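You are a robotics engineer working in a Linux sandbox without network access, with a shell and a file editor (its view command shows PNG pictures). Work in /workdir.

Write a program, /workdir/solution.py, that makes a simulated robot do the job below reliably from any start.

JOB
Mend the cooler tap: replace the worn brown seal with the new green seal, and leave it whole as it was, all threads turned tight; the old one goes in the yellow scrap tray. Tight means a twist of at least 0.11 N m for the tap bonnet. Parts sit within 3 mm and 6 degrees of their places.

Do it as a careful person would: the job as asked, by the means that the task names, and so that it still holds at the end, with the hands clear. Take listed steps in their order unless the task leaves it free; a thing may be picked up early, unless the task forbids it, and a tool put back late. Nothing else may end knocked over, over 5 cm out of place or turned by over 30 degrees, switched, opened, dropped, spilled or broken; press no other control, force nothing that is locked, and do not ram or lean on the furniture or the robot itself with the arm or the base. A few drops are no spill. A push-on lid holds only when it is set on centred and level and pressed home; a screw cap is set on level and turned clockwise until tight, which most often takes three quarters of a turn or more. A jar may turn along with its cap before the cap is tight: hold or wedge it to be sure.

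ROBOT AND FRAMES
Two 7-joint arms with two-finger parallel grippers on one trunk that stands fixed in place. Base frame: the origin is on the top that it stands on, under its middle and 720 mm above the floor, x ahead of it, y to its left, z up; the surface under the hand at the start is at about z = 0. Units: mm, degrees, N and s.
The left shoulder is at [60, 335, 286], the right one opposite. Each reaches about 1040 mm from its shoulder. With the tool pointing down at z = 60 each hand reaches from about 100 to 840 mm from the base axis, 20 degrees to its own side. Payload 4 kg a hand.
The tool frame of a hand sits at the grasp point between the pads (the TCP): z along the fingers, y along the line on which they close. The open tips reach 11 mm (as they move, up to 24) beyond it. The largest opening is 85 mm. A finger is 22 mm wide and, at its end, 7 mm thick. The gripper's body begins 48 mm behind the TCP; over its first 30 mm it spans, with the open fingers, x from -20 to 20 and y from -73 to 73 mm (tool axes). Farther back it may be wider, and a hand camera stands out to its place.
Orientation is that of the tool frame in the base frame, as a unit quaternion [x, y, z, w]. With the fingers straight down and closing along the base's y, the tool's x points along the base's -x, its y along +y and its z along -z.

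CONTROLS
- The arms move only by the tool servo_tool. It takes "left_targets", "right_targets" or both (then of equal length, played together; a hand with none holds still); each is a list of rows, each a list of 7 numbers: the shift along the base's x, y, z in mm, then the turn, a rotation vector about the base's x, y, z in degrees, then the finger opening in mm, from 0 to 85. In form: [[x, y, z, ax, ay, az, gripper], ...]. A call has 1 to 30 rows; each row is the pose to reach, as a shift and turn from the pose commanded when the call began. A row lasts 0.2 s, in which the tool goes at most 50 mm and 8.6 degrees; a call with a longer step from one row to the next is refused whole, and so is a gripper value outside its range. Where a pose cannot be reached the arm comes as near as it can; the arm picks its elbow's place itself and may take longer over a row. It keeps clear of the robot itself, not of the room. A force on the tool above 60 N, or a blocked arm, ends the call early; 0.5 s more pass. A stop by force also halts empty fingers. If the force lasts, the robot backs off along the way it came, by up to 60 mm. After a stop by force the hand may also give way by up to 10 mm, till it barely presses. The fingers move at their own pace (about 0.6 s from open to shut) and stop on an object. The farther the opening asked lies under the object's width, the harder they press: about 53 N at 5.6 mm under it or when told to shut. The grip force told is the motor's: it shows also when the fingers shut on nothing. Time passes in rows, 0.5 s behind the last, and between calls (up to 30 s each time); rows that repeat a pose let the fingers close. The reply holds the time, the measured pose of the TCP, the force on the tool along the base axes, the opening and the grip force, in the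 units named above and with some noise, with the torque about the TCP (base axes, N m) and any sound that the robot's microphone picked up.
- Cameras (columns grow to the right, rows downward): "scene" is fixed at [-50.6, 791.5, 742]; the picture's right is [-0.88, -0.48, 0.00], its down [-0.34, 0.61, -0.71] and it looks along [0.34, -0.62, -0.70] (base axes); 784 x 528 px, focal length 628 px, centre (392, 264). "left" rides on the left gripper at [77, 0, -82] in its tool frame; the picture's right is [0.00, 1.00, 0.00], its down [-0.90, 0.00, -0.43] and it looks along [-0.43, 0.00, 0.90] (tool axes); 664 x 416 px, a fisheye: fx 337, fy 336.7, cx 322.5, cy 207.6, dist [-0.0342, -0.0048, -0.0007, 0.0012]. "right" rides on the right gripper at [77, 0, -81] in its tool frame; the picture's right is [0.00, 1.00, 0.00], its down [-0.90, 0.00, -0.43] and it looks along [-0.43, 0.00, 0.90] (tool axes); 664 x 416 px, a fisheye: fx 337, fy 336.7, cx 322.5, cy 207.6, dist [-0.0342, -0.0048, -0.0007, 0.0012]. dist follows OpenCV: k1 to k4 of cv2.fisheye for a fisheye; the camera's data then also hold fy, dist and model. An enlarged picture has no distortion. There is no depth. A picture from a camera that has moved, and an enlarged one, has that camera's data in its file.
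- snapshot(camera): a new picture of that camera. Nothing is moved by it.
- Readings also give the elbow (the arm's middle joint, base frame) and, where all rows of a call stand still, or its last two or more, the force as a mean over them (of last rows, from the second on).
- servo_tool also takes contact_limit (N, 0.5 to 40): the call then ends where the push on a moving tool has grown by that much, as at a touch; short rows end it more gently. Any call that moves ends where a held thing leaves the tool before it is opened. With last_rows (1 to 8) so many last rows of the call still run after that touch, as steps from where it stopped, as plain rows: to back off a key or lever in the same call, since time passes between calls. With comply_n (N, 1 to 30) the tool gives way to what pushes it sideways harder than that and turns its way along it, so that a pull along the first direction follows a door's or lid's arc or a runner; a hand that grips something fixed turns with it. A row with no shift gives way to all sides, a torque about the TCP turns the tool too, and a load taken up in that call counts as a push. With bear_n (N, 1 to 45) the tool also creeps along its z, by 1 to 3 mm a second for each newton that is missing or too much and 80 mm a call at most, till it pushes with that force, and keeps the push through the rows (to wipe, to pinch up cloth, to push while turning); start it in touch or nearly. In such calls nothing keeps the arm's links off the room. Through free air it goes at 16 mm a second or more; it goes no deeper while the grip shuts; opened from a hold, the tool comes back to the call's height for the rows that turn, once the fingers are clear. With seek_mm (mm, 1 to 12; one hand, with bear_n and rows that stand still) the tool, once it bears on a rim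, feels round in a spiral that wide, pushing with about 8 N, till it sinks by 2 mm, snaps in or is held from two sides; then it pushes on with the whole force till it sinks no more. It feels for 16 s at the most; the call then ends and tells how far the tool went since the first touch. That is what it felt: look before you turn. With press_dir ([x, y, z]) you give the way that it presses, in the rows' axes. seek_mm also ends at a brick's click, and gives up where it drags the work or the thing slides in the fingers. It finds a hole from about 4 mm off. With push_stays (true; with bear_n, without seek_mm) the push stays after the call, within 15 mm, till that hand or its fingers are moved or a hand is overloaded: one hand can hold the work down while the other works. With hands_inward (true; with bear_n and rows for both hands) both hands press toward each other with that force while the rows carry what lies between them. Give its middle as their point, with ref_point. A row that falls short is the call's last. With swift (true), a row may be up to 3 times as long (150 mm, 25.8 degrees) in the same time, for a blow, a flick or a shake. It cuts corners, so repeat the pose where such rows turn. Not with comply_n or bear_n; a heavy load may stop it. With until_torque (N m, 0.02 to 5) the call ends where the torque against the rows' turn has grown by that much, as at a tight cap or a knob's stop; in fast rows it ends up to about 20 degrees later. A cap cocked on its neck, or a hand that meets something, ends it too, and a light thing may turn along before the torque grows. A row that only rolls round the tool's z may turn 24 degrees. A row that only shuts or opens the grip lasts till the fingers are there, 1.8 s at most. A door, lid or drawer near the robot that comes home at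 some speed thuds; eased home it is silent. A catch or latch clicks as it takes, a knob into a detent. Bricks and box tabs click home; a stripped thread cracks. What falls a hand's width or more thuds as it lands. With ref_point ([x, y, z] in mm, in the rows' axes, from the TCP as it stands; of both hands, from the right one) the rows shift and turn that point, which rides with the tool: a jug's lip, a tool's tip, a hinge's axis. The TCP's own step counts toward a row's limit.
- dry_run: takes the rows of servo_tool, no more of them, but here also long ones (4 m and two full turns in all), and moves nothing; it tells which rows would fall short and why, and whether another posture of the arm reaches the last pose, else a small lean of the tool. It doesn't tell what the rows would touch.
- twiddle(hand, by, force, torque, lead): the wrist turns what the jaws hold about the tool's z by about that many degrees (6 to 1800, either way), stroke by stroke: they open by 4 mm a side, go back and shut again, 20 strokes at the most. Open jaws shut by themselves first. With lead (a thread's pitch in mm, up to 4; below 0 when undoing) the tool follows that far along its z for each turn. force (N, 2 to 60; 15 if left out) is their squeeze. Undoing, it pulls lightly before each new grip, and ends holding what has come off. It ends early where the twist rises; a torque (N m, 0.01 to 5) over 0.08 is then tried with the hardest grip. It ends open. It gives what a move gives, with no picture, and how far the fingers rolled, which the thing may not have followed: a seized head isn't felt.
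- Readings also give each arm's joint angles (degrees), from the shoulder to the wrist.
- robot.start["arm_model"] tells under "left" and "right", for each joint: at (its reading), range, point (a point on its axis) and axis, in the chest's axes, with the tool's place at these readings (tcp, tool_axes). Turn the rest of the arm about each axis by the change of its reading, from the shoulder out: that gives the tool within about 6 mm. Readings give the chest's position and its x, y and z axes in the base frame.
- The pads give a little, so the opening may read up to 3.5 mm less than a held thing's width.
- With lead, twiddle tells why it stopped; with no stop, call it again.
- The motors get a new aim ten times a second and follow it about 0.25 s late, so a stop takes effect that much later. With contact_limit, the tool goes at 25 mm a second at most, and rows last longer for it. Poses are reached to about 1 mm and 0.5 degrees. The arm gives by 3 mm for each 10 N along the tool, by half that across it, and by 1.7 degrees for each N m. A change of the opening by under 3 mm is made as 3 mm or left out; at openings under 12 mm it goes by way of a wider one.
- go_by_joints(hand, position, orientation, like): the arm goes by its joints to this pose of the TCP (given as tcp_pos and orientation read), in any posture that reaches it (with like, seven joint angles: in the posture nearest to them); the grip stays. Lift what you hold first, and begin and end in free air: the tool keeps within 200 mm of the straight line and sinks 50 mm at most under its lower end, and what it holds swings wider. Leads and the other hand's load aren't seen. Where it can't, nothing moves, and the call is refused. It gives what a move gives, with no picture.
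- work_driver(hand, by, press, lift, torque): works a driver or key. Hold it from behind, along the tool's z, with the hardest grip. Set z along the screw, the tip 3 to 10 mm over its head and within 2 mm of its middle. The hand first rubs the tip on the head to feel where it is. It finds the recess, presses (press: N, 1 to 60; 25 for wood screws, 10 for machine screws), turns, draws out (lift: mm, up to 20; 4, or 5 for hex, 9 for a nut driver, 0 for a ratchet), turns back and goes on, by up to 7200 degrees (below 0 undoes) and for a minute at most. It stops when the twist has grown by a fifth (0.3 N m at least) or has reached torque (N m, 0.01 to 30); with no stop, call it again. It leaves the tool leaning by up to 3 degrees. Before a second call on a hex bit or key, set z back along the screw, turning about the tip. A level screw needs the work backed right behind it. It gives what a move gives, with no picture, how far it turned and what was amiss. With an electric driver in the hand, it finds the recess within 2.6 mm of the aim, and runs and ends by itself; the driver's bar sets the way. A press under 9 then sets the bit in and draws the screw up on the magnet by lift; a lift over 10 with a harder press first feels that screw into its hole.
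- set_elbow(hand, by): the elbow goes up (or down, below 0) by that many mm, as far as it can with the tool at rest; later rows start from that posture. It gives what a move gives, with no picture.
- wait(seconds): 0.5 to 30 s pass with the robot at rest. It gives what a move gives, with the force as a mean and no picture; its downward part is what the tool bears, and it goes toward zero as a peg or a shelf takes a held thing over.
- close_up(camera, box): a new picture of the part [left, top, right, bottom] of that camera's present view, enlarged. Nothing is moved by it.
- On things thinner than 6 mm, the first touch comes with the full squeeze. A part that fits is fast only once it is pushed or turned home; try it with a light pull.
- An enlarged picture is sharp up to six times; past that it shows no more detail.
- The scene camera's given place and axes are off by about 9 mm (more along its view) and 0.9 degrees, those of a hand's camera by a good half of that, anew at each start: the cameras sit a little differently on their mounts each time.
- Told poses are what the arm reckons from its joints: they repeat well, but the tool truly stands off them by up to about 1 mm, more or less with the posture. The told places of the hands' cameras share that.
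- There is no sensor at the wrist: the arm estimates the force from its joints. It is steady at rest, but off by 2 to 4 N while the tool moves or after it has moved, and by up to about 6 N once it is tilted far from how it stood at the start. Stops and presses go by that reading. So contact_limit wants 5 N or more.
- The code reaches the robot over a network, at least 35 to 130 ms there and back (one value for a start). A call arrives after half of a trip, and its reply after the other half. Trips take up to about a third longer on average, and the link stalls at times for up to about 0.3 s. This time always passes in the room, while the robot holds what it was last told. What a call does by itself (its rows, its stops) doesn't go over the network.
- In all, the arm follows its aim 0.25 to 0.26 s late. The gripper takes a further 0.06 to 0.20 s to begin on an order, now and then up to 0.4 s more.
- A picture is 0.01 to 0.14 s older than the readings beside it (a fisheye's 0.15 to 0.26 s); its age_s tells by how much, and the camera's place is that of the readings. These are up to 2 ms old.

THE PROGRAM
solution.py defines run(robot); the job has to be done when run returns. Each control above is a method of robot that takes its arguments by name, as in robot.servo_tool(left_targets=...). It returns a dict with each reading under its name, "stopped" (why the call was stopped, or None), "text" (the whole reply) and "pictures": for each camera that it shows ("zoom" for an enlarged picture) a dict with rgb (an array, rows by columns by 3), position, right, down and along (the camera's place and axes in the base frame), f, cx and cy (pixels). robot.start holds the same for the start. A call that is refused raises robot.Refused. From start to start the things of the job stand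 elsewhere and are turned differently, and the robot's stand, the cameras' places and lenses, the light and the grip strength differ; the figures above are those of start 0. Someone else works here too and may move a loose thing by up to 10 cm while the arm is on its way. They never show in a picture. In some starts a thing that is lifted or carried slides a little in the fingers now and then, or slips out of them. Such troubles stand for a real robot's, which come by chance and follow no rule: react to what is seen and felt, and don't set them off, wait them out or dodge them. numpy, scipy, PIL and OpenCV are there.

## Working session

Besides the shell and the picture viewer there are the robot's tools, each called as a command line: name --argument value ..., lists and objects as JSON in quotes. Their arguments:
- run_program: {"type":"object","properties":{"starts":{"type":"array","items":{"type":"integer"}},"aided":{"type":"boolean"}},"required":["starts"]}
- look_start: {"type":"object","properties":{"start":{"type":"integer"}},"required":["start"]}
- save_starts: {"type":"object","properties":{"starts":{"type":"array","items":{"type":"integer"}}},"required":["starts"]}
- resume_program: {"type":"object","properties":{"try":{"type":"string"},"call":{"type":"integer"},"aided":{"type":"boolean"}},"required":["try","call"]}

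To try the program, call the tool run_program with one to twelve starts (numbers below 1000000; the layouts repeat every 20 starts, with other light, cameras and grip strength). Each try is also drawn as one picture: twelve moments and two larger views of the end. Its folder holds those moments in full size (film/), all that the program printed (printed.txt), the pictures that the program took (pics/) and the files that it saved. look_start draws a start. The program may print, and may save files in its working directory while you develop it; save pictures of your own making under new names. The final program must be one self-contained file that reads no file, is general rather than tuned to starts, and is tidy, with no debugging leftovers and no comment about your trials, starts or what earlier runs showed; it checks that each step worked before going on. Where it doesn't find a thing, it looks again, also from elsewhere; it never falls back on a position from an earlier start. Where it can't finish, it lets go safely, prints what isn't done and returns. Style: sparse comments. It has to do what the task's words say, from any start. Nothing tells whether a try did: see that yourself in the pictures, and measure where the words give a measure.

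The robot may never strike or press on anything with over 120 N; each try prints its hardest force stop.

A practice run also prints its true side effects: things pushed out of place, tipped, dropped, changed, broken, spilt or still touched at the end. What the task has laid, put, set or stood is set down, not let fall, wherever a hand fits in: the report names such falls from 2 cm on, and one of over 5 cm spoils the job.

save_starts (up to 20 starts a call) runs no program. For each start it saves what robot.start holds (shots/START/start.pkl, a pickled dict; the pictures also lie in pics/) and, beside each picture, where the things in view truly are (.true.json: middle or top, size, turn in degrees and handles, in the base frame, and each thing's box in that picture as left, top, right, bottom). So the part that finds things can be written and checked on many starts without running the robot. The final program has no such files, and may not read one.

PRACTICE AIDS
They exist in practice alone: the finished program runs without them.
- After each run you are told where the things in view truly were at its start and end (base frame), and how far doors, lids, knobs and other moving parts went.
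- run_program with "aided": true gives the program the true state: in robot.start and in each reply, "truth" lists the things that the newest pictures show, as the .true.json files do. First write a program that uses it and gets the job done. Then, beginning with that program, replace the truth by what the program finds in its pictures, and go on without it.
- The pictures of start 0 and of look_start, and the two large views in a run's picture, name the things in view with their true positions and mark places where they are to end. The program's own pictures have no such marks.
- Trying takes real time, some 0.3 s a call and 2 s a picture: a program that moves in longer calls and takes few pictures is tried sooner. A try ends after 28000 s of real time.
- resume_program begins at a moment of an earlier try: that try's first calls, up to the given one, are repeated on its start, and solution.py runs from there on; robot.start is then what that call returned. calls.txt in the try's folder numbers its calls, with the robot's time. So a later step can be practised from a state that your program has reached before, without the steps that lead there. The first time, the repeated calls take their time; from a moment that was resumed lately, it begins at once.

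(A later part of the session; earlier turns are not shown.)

run_program --starts '[268,269,271,272,273,274,275,276,277,278,279,327]'

```text
start 268: the program ran to its end; ended at 668 s after 418 calls; force stops 0; side effects: none; picture: runs/044_start268/film.png
truly, at the start (base frame, mm): new green seal middle [99.0, 215.0, 31.0], turned 94.0 degrees; tap bonnet middle [288.0, 300.0, 69.0], turned -90.0 degrees; blue tap paddle middle [267.0, 300.0, 97.0], turned -90.0 degrees; yellow scrap tray inside top [308.0, 80.0, 4.0], turned -90.0 degrees; yellow scrap tray middle [308.0, 80.0, 13.0], turned -90.0 degrees; cooler tap leaflet middle [577.0, 367.0, 133.0], turned -106.0 degrees; thing middle [479.0, -221.0, 43.0], turned 180.0 degrees; thing middle [478.0, 821.0, 42.0], turned 180.0 degrees
truly, at the end (base frame, mm): new green seal middle [289.0, 300.0, 71.0], turned 7.0 degrees; tap bonnet middle [288.0, 300.0, 69.0], turned -14.0 degrees; blue tap paddle middle [267.0, 300.0, 97.0], turned -90.0 degrees; worn brown seal middle [310.0, 80.0, 35.0], turned -103.0 degrees; yellow scrap tray inside top [308.0, 80.0, 4.0], turned -90.0 degrees; yellow scrap tray middle [308.0, 80.0, 13.0], turned -90.0 degrees
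done: find the tap
done: find the tray and the new seal
done: pull the paddle
done: unscrew the bonnet
done: take the spring out
done: scrap the worn seal
done: put the new seal in
done: put the spring in
the bonnet withstands 0.84 N m
done: screw the bonnet tight
the paddle points the wrong way; trying again
done: press the paddle on

start 269: the program ran to its end; ended at 629 s after 373 calls; force stops 0; side effects: none; picture: runs/044_start269/film.png
truly, at the start (base frame, mm): new green seal middle [196.0, 195.0, 31.0], turned -30.0 degrees; tap bonnet middle [188.0, 0.0, 69.0], turned -90.0 degrees; blue tap paddle middle [167.0, 0.0, 97.0], turned -90.0 degrees; yellow scrap tray inside top [208.0, -220.0, 4.0], turned -90.0 degrees; cooler tap leaflet middle [526.0, -112.0, 133.0], turned -93.0 degrees; yellow scrap tray middle [208.0, -220.0, 13.0], turned -90.0 degrees; thing middle [378.0, 521.0, 42.0], turned 180.0 degrees; thing middle [379.0, -521.0, 43.0], turned 180.0 degrees; thing middle [556.0, 522.0, 43.0], turned 180.0 degrees
truly, at the end (base frame, mm): tap bonnet middle [188.0, 0.0, 69.0], turned -14.0 degrees; blue tap paddle middle [167.0, -1.0, 97.0], turned -89.0 degrees; worn brown seal middle [207.0, -221.0, 35.0], turned -92.0 degrees; yellow scrap tray inside top [208.0, -220.0, 4.0], turned -90.0 degrees
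done: find the tap
done: find the tray and the new seal
done: pull the paddle
done: unscrew the bonnet
done: take the spring out
done: scrap the worn seal
done: put the new seal in
done: put the spring in
the bonnet withstands 0.78 N m
done: screw the bonnet tight
done: press the paddle on

start 271: the program ran to its end; ended at 551 s after 334 calls; force stops 0; side effects: ct seal is still touched; picture: runs/044_start271/film.png
truly, at the start (base frame, mm): new green seal middle [165.0, -83.0, 31.0], turned 141.0 degrees; tap bonnet middle [350.0, -62.0, 69.0], turned 0.0 degrees; blue tap paddle middle [350.0, -83.0, 97.0], turned 0.0 degrees; yellow scrap tray inside top [570.0, -42.0, 4.0], turned 0.0 degrees; cooler tap leaflet middle [337.0, 202.0, 133.0], turned 2.0 degrees; yellow scrap tray middle [570.0, -42.0, 13.0], turned 0.0 degrees
truly, at the end (base frame, mm): new green seal middle [389.0, -345.0, 95.0], turned -168.0 degrees; tap spring middle [400.0, -319.0, 12.0], turned -45.0 degrees; tap bonnet middle [440.0, -201.0, 17.0], turned 63.0 degrees; blue tap paddle middle [329.0, -218.0, 10.0], turned -30.0 degrees; worn brown seal middle [571.0, -42.0, 35.0], turned -15.0 degrees; yellow scrap tray inside top [570.0, -43.0, 4.0], turned 1.0 degrees; yellow scrap tray middle [570.0, -43.0, 13.0], turned 1.0 degrees; cooler tap leaflet middle [323.0, 104.0, 133.0], turned 0.0 degrees
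anded pose is now the measured one; trying again
the left arm was stopped: stopped in row 4 (left hand): the arm was blocked (upper arm on something outside); the commanded pose is now the measured one; trying again
the left arm was stopped: stopped in row 5 (left hand): the arm was blocked (upper arm on something outside); the commanded pose is now the measured one; trying again
the left arm was stopped: stopped in row 3 (left hand): the arm was blocked (upper arm on something outside); the commanded pose is now the measured one; trying again
the left arm was stopped: stopped in row 4 (left hand): the arm was blocked (upper arm on something outside); the commanded pose is now the measured one; trying again
the left arm was stopped: stopped in row 6 (left hand): the arm was blocked (upper arm on something outside); the commanded pose is now the measured one; trying again
the left arm was stopped: stopped in row 1 (left hand): the arm was blocked (upper arm on something outside); the commanded pose is now the measured one; trying again
the left arm was stopped: stopped in row 4 (left hand): the arm was blocked (upper arm on something outside); the commanded pose is now the measured one; trying again
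the left arm was stopped: stopped in row 4 (left hand): the arm was blocked (upper arm on something outside); the commanded pose is now the measured one; trying again
the left arm was stopped: stopped in row 4 (left hand): the arm was blocked (upper arm on something outside); the commanded pose is now the measured one; trying again
the left arm was stopped: stopped in row 10 (left hand): the arm was blocked (upper arm on something outside); the commanded pose is now the measured one; trying again
the left arm was stopped: stopped in row 5 (left hand): the arm was blocked (upper arm on something outside); the commanded pose is now the measured one; trying again
the left arm was stopped: stopped in row 5 (left hand): the arm was blocked (upper arm on something outside); the commanded pose is now the measured one; trying again
Stopped: the left arm was stopped: stopped in row 5 (left hand): the arm was blocked (upper arm on something outside); the commanded pose is now the measured one. Not done: put the new seal in, put the spring in, screw the bonnet tight, press the paddle on.
the hand could not be drawn back: the left arm was stopped: stopped in row 16 (left hand): the arm was blocked (upper arm on something outside); the commanded pose is now the measured one

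start 272: the program ran to its end; ended at 637 s after 415 calls; force stops 0; side effects: none; picture: runs/044_start272/film.png
truly, at the start (base frame, mm): new green seal middle [358.0, -167.0, 31.0], turned -79.0 degrees; tap bonnet middle [350.0, -62.0, 69.0], turned 0.0 degrees; blue tap paddle middle [350.0, -83.0, 97.0], turned 0.0 degrees; yellow scrap tray inside top [570.0, -42.0, 4.0], turned 0.0 degrees; cooler tap leaflet middle [450.0, 174.0, 133.0], turned 11.0 degrees; yellow scrap tray middle [570.0, -42.0, 13.0], turned 0.0 degrees
truly, at the end (base frame, mm): new green seal middle [350.0, -63.0, 71.0], turned -64.0 degrees; tap bonnet middle [350.0, -62.0, 69.0], turned 90.0 degrees; blue tap paddle middle [350.0, -83.0, 97.0], turned -1.0 degrees; worn brown seal middle [571.0, -43.0, 35.0], turned -15.0 degrees; yellow scrap tray inside top [570.0, -42.0, 4.0], turned 0.0 degrees
done: find the tap
done: find the tray and the new seal
done: pull the paddle
done: unscrew the bonnet
done: take the spring out
done: scrap the worn seal
done: put the new seal in
the fingers missed the spring; trying again
done: put the spring in
the bonnet withstands 0.46 N m
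done: screw the bonnet tight
done: press the paddle on

start 273: the program ran to its end; ended at 559 s after 350 calls; force stops 0; side effects: none; picture: runs/044_start273/film.png
truly, at the start (base frame, mm): new green seal middle [234.0, -54.0, 31.0], turned 153.0 degrees; tap bonnet middle [350.0, -62.0, 69.0], turned 0.0 degrees; blue tap paddle middle [350.0, -83.0, 97.0], turned 0.0 degrees; yellow scrap tray inside top [570.0, -42.0, 4.0], turned 0.0 degrees; cooler tap leaflet middle [467.0, 236.0, 133.0], turned -18.0 degrees; yellow scrap tray middle [570.0, -42.0, 13.0], turned 0.0 degrees
truly, at the end (base frame, mm): new green seal middle [350.0, -62.0, 71.0], turned 160.0 degrees; tap bonnet middle [350.0, -62.0, 69.0], turned 105.0 degrees; blue tap paddle middle [350.0, -83.0, 97.0], turned -1.0 degrees; worn brown seal middle [571.0, -41.0, 35.0], turned -17.0 degrees; yellow scrap tray inside top [570.0, -42.0, 4.0], turned 0.0 degrees
done: find the tap
done: find the tray and the new seal
done: pull the paddle
done: unscrew the bonnet
a part slipped out of the fingers; trying again
done: take the spring out
done: scrap the worn seal
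done: put the new seal in
done: put the spring in
the bonnet withstands 0.61 N m
done: screw the bonnet tight
done: press the paddle on

start 274: the program ran to its end; ended at 646 s after 422 calls; force stops 0; side effects: none; picture: runs/044_start274/film.png
truly, at the start (base frame, mm): new green seal middle [119.0, 276.0, 31.0], turned -124.0 degrees; tap bonnet middle [238.0, 300.0, 69.0], turned -90.0 degrees; blue tap paddle middle [217.0, 300.0, 97.0], turned -90.0 degrees; yellow scrap tray inside top [258.0, 80.0, 4.0], turned -90.0 degrees; yellow scrap tray middle [258.0, 80.0, 13.0], turned -90.0 degrees; cooler tap leaflet middle [498.0, 284.0, 133.0], turned -108.0 degrees; thing middle [429.0, -221.0, 43.0], turned 180.0 degrees; thing middle [605.0, -219.0, 44.0], turned 180.0 degrees
truly, at the end (base frame, mm): new green seal middle [238.0, 300.0, 71.0], turned -158.0 degrees; tap bonnet middle [238.0, 300.0, 69.0], turned -53.0 degrees; blue tap paddle middle [217.0, 301.0, 97.0], turned -93.0 degrees; worn brown seal middle [258.0, 80.0, 35.0], turned -105.0 degrees; yellow scrap tray inside top [258.0, 80.0, 4.0], turned -90.0 degrees; yellow scrap tray middle [258.0, 80.0, 13.0], turned -90.0 degrees
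done: find the tap
done: find the tray and the new seal
done: pull the paddle
done: unscrew the bonnet
the place for the spring is not free; trying again
a part slipped out of the fingers; trying again
done: take the spring out
done: scrap the worn seal
done: put the new seal in
done: put the spring in
the bonnet withstands 0.63 N m
done: screw the bonnet tight
done: press the paddle on

start 275: the program ran to its end; ended at 583 s after 338 calls; force stops 0; side effects: none; picture: runs/044_start275/film.png
truly, at the start (base frame, mm): new green seal middle [172.0, 206.0, 31.0], turned 148.0 degrees; tap bonnet middle [288.0, 300.0, 69.0], turned -90.0 degrees; blue tap paddle middle [267.0, 300.0, 97.0], turned -90.0 degrees; yellow scrap tray inside top [308.0, 80.0, 4.0], turned -90.0 degrees; cooler tap leaflet middle [534.0, 385.0, 133.0], turned -77.0 degrees; yellow scrap tray middle [308.0, 80.0, 13.0], turned -90.0 degrees; thing middle [479.0, -221.0, 43.0], turned 180.0 degrees
truly, at the end (base frame, mm): new green seal middle [289.0, 300.0, 71.0], turned -136.0 degrees; tap bonnet middle [288.0, 300.0, 69.0], turned 1.0 degrees; blue tap paddle middle [267.0, 300.0, 97.0], turned -89.0 degrees; worn brown seal middle [307.0, 79.0, 35.0], turned -105.0 degrees; yellow scrap tray inside top [308.0, 80.0, 4.0], turned -90.0 degrees; yellow scrap tray middle [308.0, 80.0, 13.0], turned -90.0 degrees
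done: find the tap
done: find the tray and the new seal
done: pull the paddle
done: unscrew the bonnet
done: take the spring out
done: scrap the worn seal
done: put the new seal in
done: put the spring in
the bonnet withstands 0.59 N m
done: screw the bonnet tight
done: press the paddle on

start 276: the program ran to its end; ended at 532 s after 331 calls; force stops 0; side effects: none; picture: runs/044_start276/film.png
truly, at the start (base frame, mm): new green seal middle [360.0, -188.0, 31.0], turned -52.0 degrees; tap bonnet middle [350.0, -62.0, 69.0], turned 0.0 degrees; blue tap paddle middle [350.0, -83.0, 97.0], turned 0.0 degrees; yellow scrap tray inside top [570.0, -42.0, 4.0], turned 0.0 degrees; cooler tap leaflet middle [473.0, 248.0, 133.0], turned -21.0 degrees; yellow scrap tray middle [570.0, -42.0, 13.0], turned 0.0 degrees
truly, at the end (base frame, mm): new green seal middle [350.0, -62.0, 71.0], turned -37.0 degrees; tap bonnet middle [350.0, -62.0, 69.0], turned 91.0 degrees; blue tap paddle middle [350.0, -83.0, 97.0], turned 0.0 degrees; worn brown seal middle [570.0, -43.0, 35.0], turned -15.0 degrees; yellow scrap tray inside top [570.0, -42.0, 4.0], turned 0.0 degrees
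done: find the tap
done: find the tray and the new seal
done: pull the paddle
done: unscrew the bonnet
done: take the spring out
done: scrap the worn seal
done: put the new seal in
done: put the spring in
the bonnet withstands 0.65 N m
done: screw the bonnet tight
done: press the paddle on

start 277: the program ran to its end; ended at 628 s after 396 calls; force stops 0; side effects: none; picture: runs/044_start277/film.png
truly, at the start (base frame, mm): new green seal middle [203.0, 181.0, 31.0], turned 121.0 degrees; tap bonnet middle [188.0, 0.0, 69.0], turned -90.0 degrees; blue tap paddle middle [167.0, 0.0, 97.0], turned -90.0 degrees; yellow scrap tray inside top [208.0, -220.0, 4.0], turned -90.0 degrees; cooler tap leaflet middle [470.0, -119.0, 133.0], turned -110.0 degrees; thing middle [379.0, -521.0, 43.0], turned 180.0 degrees; thing middle [555.0, -519.0, 44.0], turned 180.0 degrees; yellow scrap tray middle [208.0, -220.0, 13.0], turned -90.0 degrees
truly, at the end (base frame, mm): tap bonnet middle [188.0, 0.0, 69.0], turned -15.0 degrees; blue tap paddle middle [167.0, 0.0, 97.0], turned -89.0 degrees; worn brown seal middle [209.0, -220.0, 35.0], turned -91.0 degrees; yellow scrap tray inside top [208.0, -220.0, 4.0], turned -90.0 degrees; cooler tap leaflet middle [470.0, -119.0, 133.0], turned -110.0 degrees
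done: find the tap
done: find the tray and the new seal
done: pull the paddle
done: unscrew the bonnet
done: take the spring out
done: scrap the worn seal
done: put the new seal in
done: put the spring in
the bonnet withstands 0.49 N m
done: screw the bonnet tight
done: press the paddle on

start 278: the program ran to its end; ended at 551 s after 353 calls; force stops 0; side effects: none; picture: runs/044_start278/film.png
truly, at the start (base frame, mm): new green seal middle [223.0, -22.0, 31.0], turned -98.0 degrees; tap bonnet middle [350.0, -62.0, 69.0], turned 0.0 degrees; blue tap paddle middle [350.0, -83.0, 97.0], turned 0.0 degrees; yellow scrap tray inside top [570.0, -42.0, 4.0], turned 0.0 degrees; cooler tap leaflet middle [415.0, 197.0, 133.0], turned 15.0 degrees; yellow scrap tray middle [570.0, -42.0, 13.0], turned 0.0 degrees
truly, at the end (base frame, mm): new green seal middle [350.0, -62.0, 71.0], turned -113.0 degrees; tap bonnet middle [350.0, -62.0, 69.0], turned 105.0 degrees; blue tap paddle middle [351.0, -83.0, 97.0], turned 2.0 degrees; worn brown seal middle [571.0, -43.0, 35.0], turned -17.0 degrees; yellow scrap tray inside top [570.0, -42.0, 4.0], turned 0.0 degrees
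done: find the tap
done: find the tray and the new seal
done: pull the paddle
done: unscrew the bonnet
done: take the spring out
done: scrap the worn seal
done: put the new seal in
done: put the spring in
the bonnet withstands 0.50 N m
done: screw the bonnet tight
done: press the paddle on

start 279: the program ran to its end; ended at 675 s after 405 calls; force stops 0; side effects: none; picture: runs/044_start279/film.png
truly, at the start (base frame, mm): new green seal middle [343.0, 461.0, 31.0], turned -41.0 degrees; tap bonnet middle [288.0, 300.0, 69.0], turned -90.0 degrees; blue tap paddle middle [267.0, 300.0, 97.0], turned -90.0 degrees; yellow scrap tray inside top [308.0, 80.0, 4.0], turned -90.0 degrees; yellow scrap tray middle [308.0, 80.0, 13.0], turned -90.0 degrees; thing middle [479.0, -221.0, 43.0], turned 180.0 degrees; thing middle [478.0, 821.0, 42.0], turned 180.0 degrees; cooler tap leaflet middle [596.0, 259.0, 133.0], turned -92.0 degrees; thing middle [656.0, 822.0, 43.0], turned 180.0 degrees; thing middle [655.0, -219.0, 44.0], turned 180.0 degrees
truly, at the end (base frame, mm): new green seal middle [288.0, 300.0, 71.0], turned -87.0 degrees; tap spring middle [289.0, 300.0, 70.0], turned -83.0 degrees; tap bonnet middle [288.0, 300.0, 69.0], turned -29.0 degrees; blue tap paddle middle [267.0, 300.0, 97.0], turned -91.0 degrees; worn brown seal middle [308.0, 80.0, 35.0], turned -104.0 degrees; yellow scrap tray inside top [308.0, 80.0, 4.0], turned -90.0 degrees; yellow scrap tray middle [308.0, 80.0, 13.0], turned -90.0 degrees
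done: find the tap
done: find the tray and the new seal
done: pull the paddle
done: unscrew the bonnet
done: take the spring out
done: scrap the worn seal
done: put the new seal in
done: put the spring in
the bonnet withstands 0.61 N m
done: screw the bonnet tight
done: press the paddle on

start 327: the program ran to its end; ended at 662 s after 390 calls; force stops 0; side effects: none; picture: runs/044_start327/film.png
truly, at the start (base frame, mm): new green seal middle [391.0, -167.0, 31.0], turned -125.0 degrees; tap bonnet middle [238.0, -350.0, 69.0], turned -90.0 degrees; blue tap paddle middle [217.0, -350.0, 97.0], turned -90.0 degrees; yellow scrap tray inside top [258.0, -570.0, 4.0], turned -90.0 degrees; yellow scrap tray middle [258.0, -570.0, 13.0], turned -90.0 degrees; thing middle [429.0, -871.0, 43.0], turned 180.0 degrees; thing middle [606.0, 172.0, 43.0], turned 180.0 degrees; cooler tap leaflet middle [529.0, -280.0, 133.0], turned -91.0 degrees; thing middle [428.0, 171.0, 42.0], turned 180.0 degrees; thing middle [605.0, -869.0, 44.0], turned 180.0 degrees
truly, at the end (base frame, mm): tap bonnet middle [238.0, -350.0, 69.0], turned -10.0 degrees; blue tap paddle middle [217.0, -349.0, 97.0], turned -92.0 degrees; worn brown seal middle [256.0, -571.0, 35.0], turned 134.0 degrees; yellow scrap tray inside top [258.0, -570.0, 4.0], turned -90.0 degrees; thing middle [428.0, 171.0, 42.0], turned 180.0 degrees
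done: find the tap
done: find the tray and the new seal
done: pull the paddle
done: unscrew the bonnet
done: take the spring out
done: scrap the worn seal
done: put the new seal in
done: put the spring in
the bonnet withstands 0.46 N m
done: screw the bonnet tight
done: press the paddle on
```

```bash
cd /workdir; cat runs/044_start271/printed.txt | head -60; ls runs/044_start271 runs/044_start271/film; wc -l src/*.py solution.py; cat runs/044_start271/calls.txt | tail -120
```

```text
done: find the tap
done: find the tray and the new seal
done: pull the paddle
done: unscrew the bonnet
done: take the spring out
done: scrap the worn seal
a part slipped out of the fingers; trying again
the left arm was stopped: stopped in row 4 (left hand): the arm was blocked (upper arm on something outside); the commanded pose is now the measured one; trying again
the left arm was stopped: stopped in row 4 (left hand): the arm was blocked (upper arm on something outside); the commanded pose is now the measured one; trying again
the left arm was stopped: stopped in row 5 (left hand): the arm was blocked (upper arm on something outside); the commanded pose is now the measured one; trying again
the left arm was stopped: stopped in row 3 (left hand): the arm was blocked (upper arm on something outside); the commanded pose is now the measured one; trying again
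the left arm was stopped: stopped in row 4 (left hand): the arm was blocked (upper arm on something outside); the commanded pose is now the measured one; trying again
the left arm was stopped: stopped in row 6 (left hand): the arm was blocked (upper arm on something outside); the commanded pose is now the measured one; trying again
the left arm was stopped: stopped in row 1 (left hand): the arm was blocked (upper arm on something outside); the commanded pose is now the measured one; trying again
the left arm was stopped: stopped in row 4 (left hand): the arm was blocked (upper arm on something outside); the commanded pose is now the measured one; trying again
the left arm was stopped: stopped in row 4 (left hand): the arm was blocked (upper arm on something outside); the commanded pose is now the measured one; trying again
the left arm was stopped: stopped in row 4 (left hand): the arm was blocked (upper arm on something outside); the commanded pose is now the measured one; trying again
the left arm was stopped: stopped in row 10 (left hand): the arm was blocked (upper arm on something outside); the commanded pose is now the measured one; trying again
the left arm was stopped: stopped in row 5 (left hand): the arm was blocked (upper arm on something outside); the commanded pose is now the measured one; trying again
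the left arm was stopped: stopped in row 5 (left hand): the arm was blocked (upper arm on something outside); the commanded pose is now the measured one; trying again
Stopped: the left arm was stopped: stopped in row 5 (left hand): the arm was blocked (upper arm on something outside); the commanded pose is now the measured one. Not done: put the new seal in, put the spring in, screw the bonnet tight, press the paddle on.
the hand could not be drawn back: the left arm was stopped: stopped in row 16 (left hand): the arm was blocked (upper arm on something outside); the commanded pose is now the measured one
runs/044_start271:
calls.txt
film
film.png
pics
printed.txt
solution.py

runs/044_start271/film:
00_0s.png
01_35s.png
02_62s.png
03_89s.png
04_112s.png
05_142s.png
06_183s.png
07_228s.png
08_282s.png
09_369s.png
10_455s.png
11_551s.png
    77 src/10_base.py
   188 src/20_shapes.py
   188 src/30_view.py
   136 src/40_fit.py
   234 src/50_arm.py
   301 src/60_room.py
   841 src/70_job.py
     8 src/blind.py
    94 src/dev.py
     1 src/drop.py
    37 src/exp1.py
    12 src/pull.py
    13 src/stuck.py
     6 src/upto.py
  1977 solution.py
  4113 total
215 326.8 s close_up
216 350.6 s dry_run
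217 355.9 s servo_tool
218 357.6 s go_by_joints
219 360.4 s go_by_joints
220 363.2 s go_by_joints
221 364.8 s go_by_joints
222 365.4 s dry_run
223 368.6 s servo_tool
224 369.5 s servo_tool
225 369.6 s snapshot
226 369.8 s dry_run
227 371.4 s servo_tool
228 372.2 s servo_tool
229 372.4 s snapshot
230 372.6 s dry_run
231 375.2 s servo_tool
232 376.1 s servo_tool
233 376.2 s snapshot
234 376.4 s dry_run
235 378.9 s servo_tool
236 379.7 s servo_tool
237 379.8 s snapshot
238 380.0 s dry_run
239 386.3 s servo_tool
240 388.3 s set_elbow
241 389.1 s servo_tool
242 389.2 s snapshot
243 389.4 s dry_run
244 391.9 s servo_tool
245 392.7 s servo_tool
246 392.8 s snapshot
247 394.9 s dry_run
248 398.5 s servo_tool
249 399.3 s servo_tool
250 399.4 s snapshot
251 399.6 s close_up
252 406.2 s servo_tool
253 407.0 s servo_tool
254 407.1 s snapshot
255 407.3 s close_up
256 410.0 s servo_tool
257 411.2 s servo_tool
258 412.4 s servo_tool
259 415.4 s servo_tool
260 417.2 s servo_tool
261 419.8 s servo_tool
262 421.3 s dry_run
263 425.9 s servo_tool
264 426.7 s servo_tool
265 426.8 s snapshot
266 428.2 s servo_tool
267 432.4 s servo_tool
268 433.6 s dry_run
269 435.2 s servo_tool
270 436.0 s servo_tool
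271 436.1 s snapshot
272 438.4 s servo_tool
273 442.6 s servo_tool
274 443.7 s dry_run
275 445.1 s servo_tool
276 445.9 s servo_tool
277 446.1 s snapshot
278 448.1 s servo_tool
279 452.7 s servo_tool
280 453.9 s dry_run
281 455.5 s servo_tool
282 456.3 s servo_tool
283 456.4 s snapshot
284 457.6 s servo_tool
285 460.9 s dry_run
286 462.7 s servo_tool
287 463.5 s servo_tool
288 463.7 s snapshot
289 465.8 s servo_tool
290 469.4 s servo_tool
291 470.3 s dry_run
292 472.7 s servo_tool
293 475.4 s set_elbow
294 475.6 s dry_run
295 476.6 s servo_tool
296 482.3 s set_elbow
297 482.5 s dry_run
298 487.0 s servo_tool
299 487.8 s servo_tool
300 487.9 s snapshot
301 490.1 s servo_tool
302 493.5 s servo_tool
303 494.3 s dry_run
304 495.9 s servo_tool
305 496.8 s servo_tool
306 496.9 s snapshot
307 499.0 s servo_tool
308 499.8 s dry_run
309 502.1 s servo_tool
310 502.9 s servo_tool
311 503.0 s snapshot
312 505.1 s servo_tool
313 505.9 s dry_run
314 507.5 s servo_tool
315 508.3 s servo_tool
316 508.4 s snapshot
317 510.1 s servo_tool
318 512.7 s servo_tool
319 516.5 s servo_tool
320 520.6 s servo_tool
321 521.4 s dry_run
322 527.4 s servo_tool
323 530.5 s set_elbow
324 531.4 s servo_tool
325 531.5 s snapshot
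326 533.8 s servo_tool
327 537.9 s servo_tool
328 540.6 s set_elbow
329 540.8 s dry_run
330 542.8 s servo_tool
331 543.6 s servo_tool
332 543.8 s snapshot
333 546.2 s servo_tool
334 550.8 s servo_tool
```

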